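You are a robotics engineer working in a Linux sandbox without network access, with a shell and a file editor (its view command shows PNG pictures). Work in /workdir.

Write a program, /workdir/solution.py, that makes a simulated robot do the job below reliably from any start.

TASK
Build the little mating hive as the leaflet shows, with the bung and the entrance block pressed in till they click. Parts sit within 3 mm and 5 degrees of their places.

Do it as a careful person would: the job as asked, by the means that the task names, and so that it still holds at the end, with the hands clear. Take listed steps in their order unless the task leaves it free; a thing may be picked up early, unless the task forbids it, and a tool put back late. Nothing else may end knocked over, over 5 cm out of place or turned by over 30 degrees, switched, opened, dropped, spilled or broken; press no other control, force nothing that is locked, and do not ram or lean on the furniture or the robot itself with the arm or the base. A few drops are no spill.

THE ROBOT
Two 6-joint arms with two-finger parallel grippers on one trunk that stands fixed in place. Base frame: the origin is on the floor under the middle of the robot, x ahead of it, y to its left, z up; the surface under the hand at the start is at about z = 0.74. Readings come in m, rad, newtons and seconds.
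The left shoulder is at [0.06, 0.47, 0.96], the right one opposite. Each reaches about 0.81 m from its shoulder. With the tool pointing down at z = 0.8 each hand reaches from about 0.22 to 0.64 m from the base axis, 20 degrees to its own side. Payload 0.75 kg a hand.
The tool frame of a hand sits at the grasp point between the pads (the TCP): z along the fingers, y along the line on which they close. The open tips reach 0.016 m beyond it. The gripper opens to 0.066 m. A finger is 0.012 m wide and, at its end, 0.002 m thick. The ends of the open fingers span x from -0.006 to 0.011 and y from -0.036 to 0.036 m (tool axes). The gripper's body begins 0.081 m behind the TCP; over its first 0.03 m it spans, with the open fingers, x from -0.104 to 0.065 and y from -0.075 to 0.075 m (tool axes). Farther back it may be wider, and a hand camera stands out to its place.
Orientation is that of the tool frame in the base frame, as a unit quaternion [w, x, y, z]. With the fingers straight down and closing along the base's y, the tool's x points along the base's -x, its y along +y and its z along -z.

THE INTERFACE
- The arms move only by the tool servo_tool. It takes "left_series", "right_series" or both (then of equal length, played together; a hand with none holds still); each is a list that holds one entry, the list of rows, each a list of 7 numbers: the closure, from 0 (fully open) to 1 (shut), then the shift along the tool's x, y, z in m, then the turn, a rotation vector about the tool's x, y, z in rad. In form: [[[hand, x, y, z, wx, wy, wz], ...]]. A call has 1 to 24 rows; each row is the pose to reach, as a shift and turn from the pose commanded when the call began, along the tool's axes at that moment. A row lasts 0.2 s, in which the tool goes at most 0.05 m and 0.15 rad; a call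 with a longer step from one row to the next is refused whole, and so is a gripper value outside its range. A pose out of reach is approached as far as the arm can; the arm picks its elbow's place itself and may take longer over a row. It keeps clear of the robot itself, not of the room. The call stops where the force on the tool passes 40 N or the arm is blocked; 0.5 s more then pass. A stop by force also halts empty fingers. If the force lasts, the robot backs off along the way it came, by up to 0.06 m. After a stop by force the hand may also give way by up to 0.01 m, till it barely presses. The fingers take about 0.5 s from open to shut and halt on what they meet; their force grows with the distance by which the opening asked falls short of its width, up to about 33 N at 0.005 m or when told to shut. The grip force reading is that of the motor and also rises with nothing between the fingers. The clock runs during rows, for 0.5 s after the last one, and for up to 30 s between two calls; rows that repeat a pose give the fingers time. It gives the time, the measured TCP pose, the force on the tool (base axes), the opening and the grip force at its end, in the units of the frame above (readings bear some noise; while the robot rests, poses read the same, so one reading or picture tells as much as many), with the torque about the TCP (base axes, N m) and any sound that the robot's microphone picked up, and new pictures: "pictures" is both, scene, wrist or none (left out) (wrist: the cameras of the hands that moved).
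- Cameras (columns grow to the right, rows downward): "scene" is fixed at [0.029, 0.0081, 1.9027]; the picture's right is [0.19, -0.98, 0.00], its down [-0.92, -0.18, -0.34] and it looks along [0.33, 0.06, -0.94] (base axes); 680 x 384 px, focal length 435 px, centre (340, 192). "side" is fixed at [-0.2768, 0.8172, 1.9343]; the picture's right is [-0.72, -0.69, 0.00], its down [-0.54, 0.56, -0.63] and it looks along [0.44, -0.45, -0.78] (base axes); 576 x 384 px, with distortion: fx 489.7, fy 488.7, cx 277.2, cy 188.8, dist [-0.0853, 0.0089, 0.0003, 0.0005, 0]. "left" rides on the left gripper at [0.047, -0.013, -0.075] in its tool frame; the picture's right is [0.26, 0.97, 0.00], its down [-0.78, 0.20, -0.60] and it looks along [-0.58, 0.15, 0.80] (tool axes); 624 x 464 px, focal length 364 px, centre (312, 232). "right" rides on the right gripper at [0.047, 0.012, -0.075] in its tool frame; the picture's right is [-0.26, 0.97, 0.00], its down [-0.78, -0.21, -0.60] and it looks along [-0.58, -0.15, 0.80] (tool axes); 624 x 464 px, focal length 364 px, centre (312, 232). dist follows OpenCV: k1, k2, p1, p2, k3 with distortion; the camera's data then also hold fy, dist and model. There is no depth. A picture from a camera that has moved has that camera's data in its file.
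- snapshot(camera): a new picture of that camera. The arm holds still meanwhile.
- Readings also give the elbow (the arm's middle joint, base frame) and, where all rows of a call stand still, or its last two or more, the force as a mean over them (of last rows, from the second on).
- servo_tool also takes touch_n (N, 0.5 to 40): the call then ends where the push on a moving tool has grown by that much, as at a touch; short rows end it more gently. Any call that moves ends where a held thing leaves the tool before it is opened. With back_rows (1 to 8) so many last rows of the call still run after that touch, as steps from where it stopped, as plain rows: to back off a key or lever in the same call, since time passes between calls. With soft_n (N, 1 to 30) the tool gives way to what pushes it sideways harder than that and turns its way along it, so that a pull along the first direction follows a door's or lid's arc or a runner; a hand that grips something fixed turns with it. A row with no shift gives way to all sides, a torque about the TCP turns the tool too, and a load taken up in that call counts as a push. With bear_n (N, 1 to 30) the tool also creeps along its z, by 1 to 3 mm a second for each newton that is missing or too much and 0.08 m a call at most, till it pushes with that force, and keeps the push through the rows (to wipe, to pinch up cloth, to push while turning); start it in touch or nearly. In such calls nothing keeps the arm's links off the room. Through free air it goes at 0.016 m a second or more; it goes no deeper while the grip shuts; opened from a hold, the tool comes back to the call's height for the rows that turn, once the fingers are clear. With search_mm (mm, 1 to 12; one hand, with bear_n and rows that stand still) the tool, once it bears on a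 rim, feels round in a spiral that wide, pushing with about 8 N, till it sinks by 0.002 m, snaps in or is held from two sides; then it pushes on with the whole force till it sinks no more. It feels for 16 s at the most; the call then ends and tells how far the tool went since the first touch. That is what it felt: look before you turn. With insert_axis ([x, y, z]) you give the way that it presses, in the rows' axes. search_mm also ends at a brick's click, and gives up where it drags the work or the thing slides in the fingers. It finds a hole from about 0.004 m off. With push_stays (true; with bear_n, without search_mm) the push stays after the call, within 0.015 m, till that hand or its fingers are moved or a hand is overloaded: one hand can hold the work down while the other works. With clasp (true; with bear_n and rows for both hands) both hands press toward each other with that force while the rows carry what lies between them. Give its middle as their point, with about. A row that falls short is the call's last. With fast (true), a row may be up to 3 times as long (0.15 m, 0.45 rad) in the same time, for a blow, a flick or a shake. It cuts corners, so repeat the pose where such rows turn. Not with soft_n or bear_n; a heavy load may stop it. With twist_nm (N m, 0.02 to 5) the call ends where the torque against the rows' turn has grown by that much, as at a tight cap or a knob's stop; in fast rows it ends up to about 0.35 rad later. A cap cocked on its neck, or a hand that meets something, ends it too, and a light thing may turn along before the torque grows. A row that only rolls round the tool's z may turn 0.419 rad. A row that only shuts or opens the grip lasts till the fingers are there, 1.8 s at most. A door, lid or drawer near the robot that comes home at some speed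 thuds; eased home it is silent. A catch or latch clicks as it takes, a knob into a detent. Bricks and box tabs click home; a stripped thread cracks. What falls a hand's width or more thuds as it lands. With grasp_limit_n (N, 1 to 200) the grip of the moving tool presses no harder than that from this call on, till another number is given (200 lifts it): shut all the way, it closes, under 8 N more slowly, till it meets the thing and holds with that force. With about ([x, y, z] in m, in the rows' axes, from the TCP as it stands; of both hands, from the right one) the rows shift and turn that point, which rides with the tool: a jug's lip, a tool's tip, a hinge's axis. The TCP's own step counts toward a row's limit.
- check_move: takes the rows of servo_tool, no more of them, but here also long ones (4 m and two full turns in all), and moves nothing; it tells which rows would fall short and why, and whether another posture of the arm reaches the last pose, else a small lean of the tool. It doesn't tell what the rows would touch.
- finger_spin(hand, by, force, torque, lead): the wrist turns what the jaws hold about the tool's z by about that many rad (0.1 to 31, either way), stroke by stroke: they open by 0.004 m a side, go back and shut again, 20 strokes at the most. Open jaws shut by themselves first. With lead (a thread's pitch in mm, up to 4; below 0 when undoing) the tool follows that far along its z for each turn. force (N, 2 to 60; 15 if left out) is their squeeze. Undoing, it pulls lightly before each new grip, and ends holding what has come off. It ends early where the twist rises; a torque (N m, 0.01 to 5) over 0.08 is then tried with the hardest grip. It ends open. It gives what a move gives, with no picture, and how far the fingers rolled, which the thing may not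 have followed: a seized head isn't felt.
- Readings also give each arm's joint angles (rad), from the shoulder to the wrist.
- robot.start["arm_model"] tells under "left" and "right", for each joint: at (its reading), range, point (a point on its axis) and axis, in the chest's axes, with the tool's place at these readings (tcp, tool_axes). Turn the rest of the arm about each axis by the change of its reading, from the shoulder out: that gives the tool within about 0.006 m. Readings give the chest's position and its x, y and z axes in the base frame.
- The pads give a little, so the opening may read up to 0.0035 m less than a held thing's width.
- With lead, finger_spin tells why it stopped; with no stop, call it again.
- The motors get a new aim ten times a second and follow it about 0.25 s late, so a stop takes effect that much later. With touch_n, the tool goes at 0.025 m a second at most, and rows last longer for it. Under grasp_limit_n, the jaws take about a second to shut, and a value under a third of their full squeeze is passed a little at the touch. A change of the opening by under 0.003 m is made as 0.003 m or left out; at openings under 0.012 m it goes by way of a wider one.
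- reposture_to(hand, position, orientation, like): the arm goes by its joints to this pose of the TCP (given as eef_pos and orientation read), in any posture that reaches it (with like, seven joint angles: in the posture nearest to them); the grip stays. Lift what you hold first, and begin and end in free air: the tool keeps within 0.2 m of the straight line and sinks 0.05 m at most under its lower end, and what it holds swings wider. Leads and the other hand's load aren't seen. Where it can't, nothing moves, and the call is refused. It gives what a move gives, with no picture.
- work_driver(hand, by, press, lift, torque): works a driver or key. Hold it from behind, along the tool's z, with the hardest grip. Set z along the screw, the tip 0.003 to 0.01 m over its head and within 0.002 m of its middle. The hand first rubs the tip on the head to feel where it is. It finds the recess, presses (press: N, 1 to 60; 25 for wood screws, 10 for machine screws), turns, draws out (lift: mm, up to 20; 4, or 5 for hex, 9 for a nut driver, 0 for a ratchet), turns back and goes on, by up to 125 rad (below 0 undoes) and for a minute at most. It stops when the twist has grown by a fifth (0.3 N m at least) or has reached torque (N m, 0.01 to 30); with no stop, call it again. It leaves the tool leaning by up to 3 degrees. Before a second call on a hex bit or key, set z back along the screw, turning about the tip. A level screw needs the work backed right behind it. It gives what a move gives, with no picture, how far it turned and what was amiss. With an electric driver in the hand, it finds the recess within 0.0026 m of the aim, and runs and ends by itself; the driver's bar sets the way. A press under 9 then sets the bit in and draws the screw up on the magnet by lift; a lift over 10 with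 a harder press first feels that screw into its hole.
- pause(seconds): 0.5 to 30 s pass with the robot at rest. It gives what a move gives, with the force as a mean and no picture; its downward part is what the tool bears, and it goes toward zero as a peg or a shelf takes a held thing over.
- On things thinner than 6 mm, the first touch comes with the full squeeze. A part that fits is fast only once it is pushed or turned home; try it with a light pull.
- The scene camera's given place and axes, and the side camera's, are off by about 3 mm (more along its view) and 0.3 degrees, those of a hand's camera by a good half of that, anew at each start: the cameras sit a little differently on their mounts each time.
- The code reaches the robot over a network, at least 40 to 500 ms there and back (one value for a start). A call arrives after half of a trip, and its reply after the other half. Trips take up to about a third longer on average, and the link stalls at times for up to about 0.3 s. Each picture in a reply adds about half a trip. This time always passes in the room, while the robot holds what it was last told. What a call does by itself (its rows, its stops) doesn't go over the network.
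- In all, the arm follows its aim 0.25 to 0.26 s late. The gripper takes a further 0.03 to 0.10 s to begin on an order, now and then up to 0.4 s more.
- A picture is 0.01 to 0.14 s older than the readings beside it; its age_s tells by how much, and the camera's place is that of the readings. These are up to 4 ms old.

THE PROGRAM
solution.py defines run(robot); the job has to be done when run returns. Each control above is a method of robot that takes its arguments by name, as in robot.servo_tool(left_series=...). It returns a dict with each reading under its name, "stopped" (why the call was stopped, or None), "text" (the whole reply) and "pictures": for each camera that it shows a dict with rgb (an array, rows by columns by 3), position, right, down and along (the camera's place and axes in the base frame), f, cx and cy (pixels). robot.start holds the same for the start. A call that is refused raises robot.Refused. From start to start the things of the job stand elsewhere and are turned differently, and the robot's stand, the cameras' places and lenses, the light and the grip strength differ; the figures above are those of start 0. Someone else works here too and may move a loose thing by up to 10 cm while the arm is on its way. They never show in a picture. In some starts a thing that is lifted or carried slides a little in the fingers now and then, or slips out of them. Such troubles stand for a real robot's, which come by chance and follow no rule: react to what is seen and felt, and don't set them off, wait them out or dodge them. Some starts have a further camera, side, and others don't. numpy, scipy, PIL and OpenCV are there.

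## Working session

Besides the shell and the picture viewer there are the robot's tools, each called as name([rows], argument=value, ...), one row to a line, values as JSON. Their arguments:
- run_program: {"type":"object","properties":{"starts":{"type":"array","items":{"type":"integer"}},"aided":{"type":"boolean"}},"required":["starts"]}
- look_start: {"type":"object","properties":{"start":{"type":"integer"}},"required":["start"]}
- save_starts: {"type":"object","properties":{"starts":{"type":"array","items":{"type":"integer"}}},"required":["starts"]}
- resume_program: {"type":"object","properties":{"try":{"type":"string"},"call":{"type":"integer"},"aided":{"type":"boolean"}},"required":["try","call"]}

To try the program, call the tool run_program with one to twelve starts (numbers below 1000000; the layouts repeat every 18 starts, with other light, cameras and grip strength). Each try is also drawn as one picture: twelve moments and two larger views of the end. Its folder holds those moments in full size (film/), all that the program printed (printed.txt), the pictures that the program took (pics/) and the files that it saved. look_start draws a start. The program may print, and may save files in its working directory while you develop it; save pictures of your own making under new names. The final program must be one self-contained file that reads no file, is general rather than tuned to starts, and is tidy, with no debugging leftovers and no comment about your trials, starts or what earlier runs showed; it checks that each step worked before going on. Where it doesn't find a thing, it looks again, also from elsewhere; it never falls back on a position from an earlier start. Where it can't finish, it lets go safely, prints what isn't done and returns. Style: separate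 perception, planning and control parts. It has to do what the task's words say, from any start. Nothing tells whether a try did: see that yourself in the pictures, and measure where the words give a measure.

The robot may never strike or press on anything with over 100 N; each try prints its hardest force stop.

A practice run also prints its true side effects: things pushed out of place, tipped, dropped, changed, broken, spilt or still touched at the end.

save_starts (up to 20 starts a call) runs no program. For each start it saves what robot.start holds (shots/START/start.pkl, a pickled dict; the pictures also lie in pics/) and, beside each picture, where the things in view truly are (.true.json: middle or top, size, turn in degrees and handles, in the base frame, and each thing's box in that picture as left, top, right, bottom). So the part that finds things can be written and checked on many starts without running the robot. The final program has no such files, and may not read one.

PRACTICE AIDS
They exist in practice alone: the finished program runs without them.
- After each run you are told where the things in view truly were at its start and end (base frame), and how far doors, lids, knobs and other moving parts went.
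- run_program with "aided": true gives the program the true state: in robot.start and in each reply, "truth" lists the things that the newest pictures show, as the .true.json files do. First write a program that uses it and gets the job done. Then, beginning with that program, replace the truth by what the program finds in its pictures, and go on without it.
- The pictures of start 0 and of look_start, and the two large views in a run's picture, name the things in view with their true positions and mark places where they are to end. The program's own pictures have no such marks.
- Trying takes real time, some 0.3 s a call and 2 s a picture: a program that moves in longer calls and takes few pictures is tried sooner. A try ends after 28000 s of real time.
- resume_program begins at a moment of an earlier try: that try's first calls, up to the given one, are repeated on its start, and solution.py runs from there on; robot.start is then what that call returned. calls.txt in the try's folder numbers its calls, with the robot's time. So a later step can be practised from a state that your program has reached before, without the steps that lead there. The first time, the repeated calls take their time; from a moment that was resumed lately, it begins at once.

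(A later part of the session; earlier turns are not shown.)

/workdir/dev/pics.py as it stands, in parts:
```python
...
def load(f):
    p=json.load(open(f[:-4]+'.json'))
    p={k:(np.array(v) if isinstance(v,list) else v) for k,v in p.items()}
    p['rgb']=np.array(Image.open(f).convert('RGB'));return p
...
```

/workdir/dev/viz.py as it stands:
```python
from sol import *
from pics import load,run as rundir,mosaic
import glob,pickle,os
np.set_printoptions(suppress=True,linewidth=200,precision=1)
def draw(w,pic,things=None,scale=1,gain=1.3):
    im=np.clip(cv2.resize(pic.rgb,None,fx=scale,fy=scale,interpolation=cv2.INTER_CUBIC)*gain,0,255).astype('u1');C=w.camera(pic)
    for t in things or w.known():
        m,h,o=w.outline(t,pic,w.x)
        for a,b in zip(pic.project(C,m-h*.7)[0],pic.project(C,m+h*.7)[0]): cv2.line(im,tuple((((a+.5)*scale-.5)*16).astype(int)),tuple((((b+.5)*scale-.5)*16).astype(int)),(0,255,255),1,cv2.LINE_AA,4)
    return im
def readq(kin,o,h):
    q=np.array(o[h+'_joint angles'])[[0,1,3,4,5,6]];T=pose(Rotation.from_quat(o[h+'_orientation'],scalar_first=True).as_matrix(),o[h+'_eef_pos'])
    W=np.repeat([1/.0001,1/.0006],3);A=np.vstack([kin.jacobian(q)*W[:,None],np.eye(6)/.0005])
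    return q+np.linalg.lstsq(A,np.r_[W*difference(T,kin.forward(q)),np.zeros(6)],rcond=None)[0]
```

```bash
cd /workdir; cat dev/src/20_models.py; cat dev/src/10_geometry.py | grep -n "^def \|^[A-Z]"
```

```text
# ============================================================ models

TABLE = 0.74
HANDS = ('left', 'right')
DOWN = np.diag([-1.0, 1.0, -1.0, 1.0])

# The robot's platform and its trunk.
ROBOT_BOXES = np.array([[(-0.5, 0.194), (-0.7, 0.7), (0.795, 0.835)],
                        [(-0.2, 0.07), (-0.07, 0.07), (0.0, 2.0)]])


class Shape:
    """A part made of boxes and round pieces, with the edges a camera can see.

    boxes: (x0, x1, y0, y1, z0, z1, material); material None cuts away.
    rounds: (radius, z0, z1) about the z axis.  rings: (x, radius, z) edges.
    bulk: coarser boxes for collision tests, if the boxes are too many.
    spots: (x, y, z, material) colours seen from above, besides those of the boxes' tops.
    blunt: (x, y) half sizes within which the edges are rounded and count for less.
    """

    PIECE = 12

    def __init__(self, boxes=(), rounds=(), rings=(), bulk=None, spots=(), blunt=(0, 0), upright_edges=True):
        spans = np.sort(np.array([b[:6] for b in boxes], float).reshape(-1, 3, 2))
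        edges = self._box_edges(spans, [b[6] for b in boxes]) if boxes else []
        edges = [e for e in edges if upright_edges or e[0, 2] == e[1, 2]]
        pieces, owners = [], []
        for number, (a, b) in enumerate(edges):
            cuts = np.linspace(a, b, int(np.ceil(np.linalg.norm(b - a) / self.PIECE)) + 1)
            pieces += zip(cuts[:-1], cuts[1:])
            owners += [number] * (len(cuts) - 1)
        for number, (x, radius, z) in enumerate(rings):
            for k, a in enumerate(np.arange(16) * np.pi / 8):
                middle = np.array([x + radius * np.cos(a), radius * np.sin(a), z])
                half = np.array([-np.sin(a), np.cos(a), 0]) * radius * 0.15
                pieces.append((middle - half, middle + half))
                owners.append(len(edges) + 4 * number + k // 4)
        self.pieces, self.owners = np.array(pieces) / 1000, np.array(owners)
        self.sharpness = np.where((np.abs(pieces)[..., :2] < blunt).all((1, 2)), 0.25, 1)
        self.solids = spans[[b[6] is not None for b in boxes]] / 1000
        self.rounds = np.array(rounds, float).reshape(-1, 3) / 1000
        self.bulk = self.solids if bulk is None else np.sort(np.reshape(bulk, (-1, 3, 2))) / 1000
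        self.bounds = np.stack([self.bulk[..., 0].min(0), self.bulk[..., 1].max(0)], -1)
        self.skin, self.corners = skin(self.bulk), np.array(list(itertools.product(*self.bounds)))
        spots = list(spots)
        for (xs, ys, zs), box in zip(spans, boxes):
            across = [np.linspace(*s, 2 * int(np.ptp(s) ** 0.5 / 4 + 1) + 1)[1::2] for s in (xs, ys)]
            spots += [(x, y, zs[1], box[6]) for x, y in itertools.product(*across) if box[6]]
        self.spots, self.materials = np.array([s[:3] for s in spots]) / 1000, [s[3] for s in spots]

    @staticmethod
    def _box_edges(spans, materials):
        """Edges of the union of the boxes, and seams between materials."""
        grid = [np.unique(spans[:, a]) for a in range(3)]
        names = [None] + sorted({m for m in materials if m})
        cells = np.zeros([len(g) + 1 for g in grid], int)
        for span, material in zip(spans, materials):
            where = tuple(slice(*(np.searchsorted(grid[a], span[a]) + 1)) for a in range(3))
            cells[where] = names.index(material)
        edges = []
        for axis in range(3):
            u, v = [k for k in range(3) if k != axis]
            c = cells.transpose(u, v, axis)
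            a, b, d, e = c[:-1, :-1], c[1:, :-1], c[1:, 1:], c[:-1, 1:]
            flat = ((a == b) & (d == e)) | ((a == e) & (b == d))
            kind = (~flat & (a * b * d * e == 0)) * (1 + a + 8 * b + 64 * d + 512 * e)
            for i, j in zip(*np.nonzero(kind.any(2))):
                breaks = np.nonzero(np.diff(kind[i, j]))[0]
                for k0, k1 in zip(breaks[:-1], breaks[1:]):
                    if kind[i, j, k0 + 1]:
                        edge = np.zeros((2, 3))
                        edge[:, u], edge[:, v] = grid[u][i], grid[v][j]
                        edge[:, axis] = grid[axis][[k0, k1]]
                        edges.append(edge)
        return edges


def skin(boxes, step=0.024):
    """Points spread over the faces of some boxes."""
    points = []
    for box in boxes:
        axes = [np.linspace(low, high, int((high - low) / step) + 2) for low, high in box]
        grid = np.stack(np.meshgrid(*axes), -1).reshape(-1, 3)
        points.append(grid[((grid == box[:, 0]) | (grid == box[:, 1])).any(1)])
    return np.concatenate(points)


CORNERS = list(itertools.product((-1, 1), (-1, 1)))


def floor_shape():
    base = [(-125, 125, -78, 78, 0, 15, 'pine'), (-55, 55, -108, -78, 0, 14, 'yellow')]
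    post = [(99, 120.1, 51.7, 72.9), (94, 99, 64.9, 72.9), (112.1, 120.1, 46.8, 51.7),
            (94, 101.9, 46.8, 51.7), (94, 99, 51.7, 54.7)]
    posts = [(i * a, i * b, j * c, j * d, 15, 140, 'beech')
             for i, j in CORNERS for a, b, c, d in post]
    bulk = [b[:6] for b in base] + [(i * 94, i * 120, j * 47, j * 73, 15, 140) for i, j in CORNERS]
    return Shape(base + posts, bulk=bulk)


def long_wall_shape(inward, paint, cuts=()):
    y0, y1 = inward * 4.5, inward * 12.5
    teeth = [(-92, -87), (-69.3, -53.9), (-36.3, -20.9), (-3.3, 12.3), (29.8, 40.2), (53.9, 59)]
    boxes = [(-98, 98, -4.5, 4.5, 0, 100, paint), (-92, 59, y0, y1, 72, 84, 'beech')]
    boxes += [(a, b, y0, y1, 84, 89.7, 'beech') for a, b in teeth]
    return Shape(boxes + list(cuts), bulk=[boxes[0][:6], (-92, 59, y0, y1, 72, 90)])


def rack_shape():
    rails = [(-121, 121, y + s * 5.5, y + s * 14.7, 8, 22, 'grey')
             for y in (-56, 0, 56) for s in (-1, 1)]
    return Shape([(-122, 122, -74, 74, 0, 8, 'grey')] + rails, bulk=[(-122, 122, -74, 74, 0, 22)])


def holder_shape():
    rails = [(-118, 118, s * 47, s * 58, 85, 96, 'grey') for s in (-1, 1)]
    legs = [(i * 107, i * 118, j * 47, j * 58, 6, 85, 'grey') for i, j in CORNERS]
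    return Shape([(-118, 118, -58, 58, 0, 6, 'grey')] + rails + legs)


def frame_shape():
    top = (-8, 8, -54, 54, -14, 0, 'beech')
    bars = [(-8, 8, s * 37, s * 44, -90, -14, 'beech') for s in (-1, 1)]
    bars += [(-8, 8, -44, 44, -90, -83, 'beech'), (-1.5, 1.5, -37, 37, -83, -14, 'wax')]
    return Shape([top] + bars, bulk=[top[:6], (-8, 8, -44, 44, -90, -14)])


SHAPES = {
    'floor': floor_shape(),
    'rack': rack_shape(),
    'holder': holder_shape(),
    'back wall': long_wall_shape(-1, 'blue'),
    'front wall': long_wall_shape(1, 'yellow', [(-20.3, 20.3, -4.5, 4.5, 3.2, 13.2, None)]),
    'end wall': Shape([(-51, 51, -4.5, 4.5, 0, 100, 'white')]),
    'block': Shape([(-24, 24, -16, 0, 0, 16, 'red'), (-19.7, 19.7, 0, 9, 4, 12.2, 'pine')]),
    'feeder': Shape([(-20, 20, -44, 44, 0, 80, 'green'), (-17.7, 17.7, -41.7, 41.7, 3, 80, None),
                     (-17, 17, -3, 3, 3, 96, 'green')], upright_edges=False,
                    spots=[(15 * i, 39 * j, z, 'green') for i, j in CORNERS for z in (0, 80)]),
    'excluder': Shape([(-6, 6, -54, 54, -14, 0, 'white'), (-2, 2, -46, 46, -97, -14, 'steel')]),
    'frame': frame_shape(),
    'crown': Shape([(-111, 111, -45.5, 45.5, 0, 8, 'pine'), (-92.5, 92.5, -64, 64, 0, 8, 'pine'),
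                    (-38.5, 38.5, -8.6, 8.6, 8, 22, 'beech')],
                   rings=[(78, 12.4, 8)], spots=[(78, 0, 8, 'shade')]),
    'bung': Shape(rounds=[(15.6, 7.6, 19.4), (13.6, 19.4, 21.4), (11.8, 0, 7.6)],
                  rings=[(0, 13.8, 21.5), (0, 15.75, 19.5), (0, 15.75, 7.5)],
                  bulk=[(-14, 14, -14, 14, 0, 21.5)],
                  spots=[(6 * i, 6 * j, 21.5, 'brown') for i, j in CORNERS]),
    'roof': Shape([(-128.5, 128.5, -81.5, 81.5, 0, 28.7, 'red'),
                   (-109, 109, -10.2, 10.2, 28.7, 45.5, 'red')], blunt=(110, 11)),
}

# The leaflet's steps: name, shape, and place on the floor (x to the right, y to the back).
QUARTER = turn(2, np.pi / 2)
LEAFLET = [
    ('back wall', 'back wall', mm(0, 59.8, 15.8)),
    ('left wall', 'end wall', mm(-107, 0, 15.8) @ QUARTER),
    ('right wall', 'end wall', mm(107, 0, 15.8) @ QUARTER),
    ('front wall', 'front wall', mm(0, -59.8, 15.8)),
    ('block', 'block', mm(0, -64.3, 15.8)),
    ('feeder', 'feeder', mm(78, 0, 15.8)),
    ('excluder', 'excluder', mm(47, 0, 113.8)),
    ('frame 1', 'frame', mm(-78, 0, 113.8)),
    ('frame 2', 'frame', mm(-45, 0, 113.8)),
    ('frame 3', 'frame', mm(-12, 0, 113.8)),
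    ('frame 4', 'frame', mm(21, 0, 113.8)),
    ('crown', 'crown', mm(0, 0, 115.8)),
    ('bung', 'bung', mm(78, 0, 116.5)),
    ('roof', 'roof', mm(0, 0, 122)),
]
KINDS = {name: kind for name, kind, _ in LEAFLET}
PLACES = {name: place for name, _, place in LEAFLET}

# The slots of the two stands in which parts are delivered.
SLOTS = {
    'back wall': ('rack', mm(0, 56, 8)),
    'front wall': ('rack', mm(0, 0, 8)),
    'left wall': ('rack', mm(-68, -56, 8)),
    'right wall': ('rack', mm(68, -56, 8)),
    'excluder': ('holder', mm(94, 0, 110)),
    'frame 1': ('holder', mm(47, 0, 110)),
    'frame 2': ('holder', mm(0, 0, 110)),
    'frame 3': ('holder', mm(-47, 0, 110)),
    'frame 4': ('holder', mm(-94, 0, 110)),
}

# The gripper in its tool frame: a finger is a stack of (z0, z1, x0, x1, thickness).
FULL_OPENING = 0.066
FINGER = np.array([(6, 16, -4, 9, 5), (-4, 6, -9, 12, 8), (-16, -4, -14, 16, 13),
                   (-30, -16, -21, 23, 19), (-52, -30, -30, 31, 25), (-76, -52, -23, 23, 25)]) / 1000
HAND_BOXES = np.array([(-26, 26, -76, 76, -102, -76), (44, 68, -26, 26, -90, -62),
                       (-108, -45, -30, 30, -138, -93), (-45, 45, -26, 26, -135, -84),
                       (-32, 32, -32, 32, -200, -135)]).reshape(-1, 3, 2) / 1000

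# What a finger hides, more closely: a wedge bounded by planes (normal, distance), and its root.
FINGER_WEDGE = np.array([(0, -1, 0, 0.3), (0, -1, -0.08, 0.8), (0, 0, 1, 17), (0, 0, -1, 76), (1, 0.25, 0.32, 15),
                         (-1, 0.25, 0.32, 9), (0, 1, 0.36, 9), (0, 1, 0, 27), (1, 0, 0, 32)]) * [1, 1, 1, 0.001]
FINGER_ROOT = np.array([[(-26, 24.5), (12, 34), (-76, -42)]]) / 1000


def gripper_boxes(opening):
    fingers = [[(x0, x1), sorted((s * opening / 2, s * (opening / 2 + thickness))), (z0, z1)]
               for s in (-1, 1) for z0, z1, x0, x1, thickness in FINGER]
    return np.concatenate([fingers, HAND_BOXES])


class Kinematics:
    """Forward and inverse kinematics of one arm, for single poses or stacks."""

    UPPER, FORE, HAND = (0.0596, 0.3), 0.3, 0.1997
    LOW = np.array([-2.9, -1.7, 0.3, -2.85, 0.05, -2.85])
    HIGH = np.array([2.9, 1.15, 2.95, 2.85, 2.1, 2.85])

    def __init__(self, hand):
        self.sign = -1 if hand == 'left' else 1
        self.shoulder = np.array([0.06, -0.47 * self.sign, 0.96])

    def frames(self, q):
        """The frames of the six joints and of the tool."""
        q = np.moveaxis(np.asarray(q, float), -1, 0)
        links = [turn(2, self.sign * q[0]), turn(1, q[1]),
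                 shift(self.UPPER[0], 0, self.UPPER[1]) @ turn(1, q[2]), turn(2, self.sign * q[3]),
                 shift(z=self.FORE) @ turn(1, q[4]), turn(2, self.sign * q[5]), shift(z=self.HAND)]
        return list(itertools.accumulate(links, np.matmul, initial=shift(*self.shoulder)))[1:]

    def forward(self, q):
        return self.frames(q)[-1]

    def jacobian(self, q, at=None):
        """The motion of a point on the hand, the TCP if left out, for each joint."""
        frames = self.frames(q)
        at = frames[-1][:3, 3] if at is None else at
        axes = [f[:3, k] * (self.sign if k == 2 else 1) for f, k in zip(frames, (2, 1, 1, 2, 1, 2))]
        return np.array([np.r_[np.cross(a, at - f[:3, 3]), a] for a, f in zip(axes, frames)]).T

    def inverse(self, T):
        """Joint angles for tool poses; NaN where the arm doesn't reach."""
        x, y, z = np.moveaxis(T[..., :3, 3] - self.HAND * T[..., :3, 2] - self.shoulder, -1, 0)
        upper, bend = np.hypot(*self.UPPER), np.arctan2(*self.UPPER)
        cosine = (x * x + y * y + z * z - upper ** 2 - self.FORE ** 2) / (2 * upper * self.FORE)
        elbow = np.arccos(np.clip(cosine, -1, 1))
        lift = np.arctan2(np.hypot(x, y), z) - np.arctan2(self.FORE * np.sin(elbow),
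                                                          upper + self.FORE * np.cos(elbow))
        waist = np.arctan2(y, x)
        M = np.swapaxes(turn(2, waist) @ turn(1, lift + elbow), -1, -2) @ T
        q = np.stack([self.sign * waist, lift - bend, elbow + bend,
                      self.sign * np.arctan2(M[..., 1, 2], M[..., 0, 2]),
                      np.arccos(np.clip(M[..., 2, 2], -1, 1)),
                      self.sign * np.arctan2(M[..., 2, 1], -M[..., 2, 0])], -1)
        return np.where(((q > self.LOW) & (q < self.HIGH)).all(-1, keepdims=True), q, np.nan)


3:The hive floor is drawn to a station near the left arm, which fits every part
7:Parts of this file: geometry, models, perception, planning, control, the job.
8:Lengths are metres, except in the shape tables, which are millimetres.
22:def pose(rotation=None, position=(0, 0, 0)):
31:def turn(axis, angle):
42:def shift(x=0.0, y=0.0, z=0.0):
46:def mm(x=0.0, y=0.0, z=0.0):
50:def inverse(T):
55:def apply(T, points):
59:def from_vector(v):
64:def to_vector(T):
68:def difference(goal, now):
73:def blend(start, end, share):
78:def line(start, end, step=0.01):
85:def adjoint(T):
93:def yaw_of(T):
97:def wrap(angle):
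101:def on_table(x, y, yaw):
```

```bash
cd /workdir/dev; cat t_route.py | head -40; cat ed.py; cat lib.py | head -60; python - <<'E'
import pickle,glob,numpy as np
for r in sorted(glob.glob('/workdir/runs/030_start*')):
    rec=pickle.load(open(r+'/rec.pkl','rb'))
    out=[]
    for c in rec:
        for h in c['moved']:
            f=np.array(c[h+'_ft_force'])
            if f[2]>15: out.append('%d%s:%.0f'%(c['n'],h[0],f[2]))
    print(r[-7:],len(rec),' '.join(out))
E
```

```text
from lib import *
def near(w,h,q):
    out=[]
    for t in w.known():
        if t in w.riders(h): continue
        g=Room(w,h,[o for o in w.known() if o is not t],other_arm=False); g.obstacles=g.obstacles[-1:]; c=g.clearance(q)[0]
        if c<.03: out.append('%s %.0f'%(t.name,c*1e3))
    g=Room(w,h); o=g.obstacles; g.obstacles=o[-3:]; out.append('arm %.0f'%(g.clearance(q)[0]*1e3)); g.obstacles=o[:1]; out.append('robot %.0f'%(g.clearance(q)[0]*1e3)); g.obstacles=o[1:2]; out.append('keepout %.0f'%(g.clearance(q)[0]*1e3))
    return out
if __name__=='__main__':
  for r,ck in (('029_start25','ck0330'),('029_start42','ck0860'),('030_start53','ck0397'),('030_start55','ck0326'),('030_start56','ck0079'),('030_start55','ck0485')):
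    w=world_at('/workdir/runs/'+r,ck)
    for h in w.hands.values():
        q=w.joints(h); print(r,ck,h.name,w.pose(h)[:3,3]*1e3,(q*100).round(),[t.name for t in w.riders(h)],near(w,h,q))
def sub(p,*pairs):
    p='/workdir/dev/'+(p if '/' in p or p=='hooks.py' else 'src/'+p); s=open(p).read()
    for a,b in zip(pairs[::2],pairs[1::2]):
        assert s.count(a)==1,(p,a,s.count(a)); s=s.replace(a,b)
    open(p,'w').write(s)
from viz import *
import sys,zlib,io
def loads(f):
    u = pickle.Unpickler(io.BytesIO(zlib.decompress(open(f,'rb').read()))); u.persistent_load = lambda k: None if k in('robot','plan') else SHAPES[k]; return u.load()
def rawpic(r,n):
    calls=[l.split() for l in open(r+'/calls.txt')]
    snaps=[int(c[0]) for c in calls if 'snapshot' in c]
    fs=[f for f in sorted(glob.glob(r+'/pics/*.png'),key=lambda f:int(os.path.basename(f).split('_')[0])) if not os.path.basename(f).startswith('000')]
    return fs[len(fs)-len(snaps)+snaps.index(n)] if len(fs)>=len(snaps) else fs[snaps.index(n)-len(snaps)]
import re
def camof(r,n): return re.search(r'_(left|right|scene)\.png',rawpic(r,n)).group(1)
def at_call(w,r,n):
    """sets the hands as they were at picture n and returns the picture"""
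    rec=[c for c in pickle.load(open(r+'/rec.pkl','rb')) if c['n']<n and 'left_q' in c][-1]
    for h in w.hands.values(): h.q=rec[h.name+'_q'];h.opening=rec[h.name+'_width']
    h=w.hands.get(camof(r,n))
    if h: w.age(h)
    return Picture(load(rawpic(r,n)),h)
def world_at(r,n): 
    w=loads(r+'/%s.pkl'%n); return w[1].world if isinstance(w,tuple) else w
start45 593 87l:20 191l:16 258l:17 800l:21 806l:15 807l:16 808l:18 809l:23 810l:25
start46 643 65l:24 277l:16 874l:17 881l:15
start47 189 65l:19
start48 609 57l:20 81l:15 254l:16 475l:17 491r:19 621r:16 622r:16 623r:20 624r:16 686l:15 826l:17 832l:19 833l:19 834l:17
start50 592 215l:18 259l:15 455r:17 456r:21 457r:20 771l:27 799l:21 806l:17 807l:23 808l:21 809l:23
start51 654 45l:24 280l:15 884l:20 889l:15 890l:19 891l:20 892l:22 893l:23 894l:26
start52 614 105l:21 210l:20 306l:17 840l:19 846l:19 847l:19 848l:21 849l:20
start53 751 244l:17 262l:16 367l:17 437l:22 756r:20 757r:21 837r:16 838r:16 966l:20 972l:16 973l:23 974l:24 975l:31 976l:30 977l:31 978l:34 979l:34 985l:20 987l:17 988l:21 989l:24 990l:33 991l:36 1018l:18 1019l:20 1020l:21
start54 627 267l:18 344l:17 687l:19 841l:22 847l:17 848l:20 849l:25 850l:23 851l:26
start55 656 58l:18 80l:19 239l:23 453l:21 464l:17 482r:22 483r:25 484r:28 500r:19 501r:25 502r:26 532r:18 783l:16 830l:26 842l:27 858l:16 892l:18 898l:16 899l:18 900l:18
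start56 569 60l:15 89l:24 232l:16 735l:17 772l:20 778l:18 779l:19 780l:22
start57 592 793l:18 798l:16 799l:16 800l:16 801l:24
```

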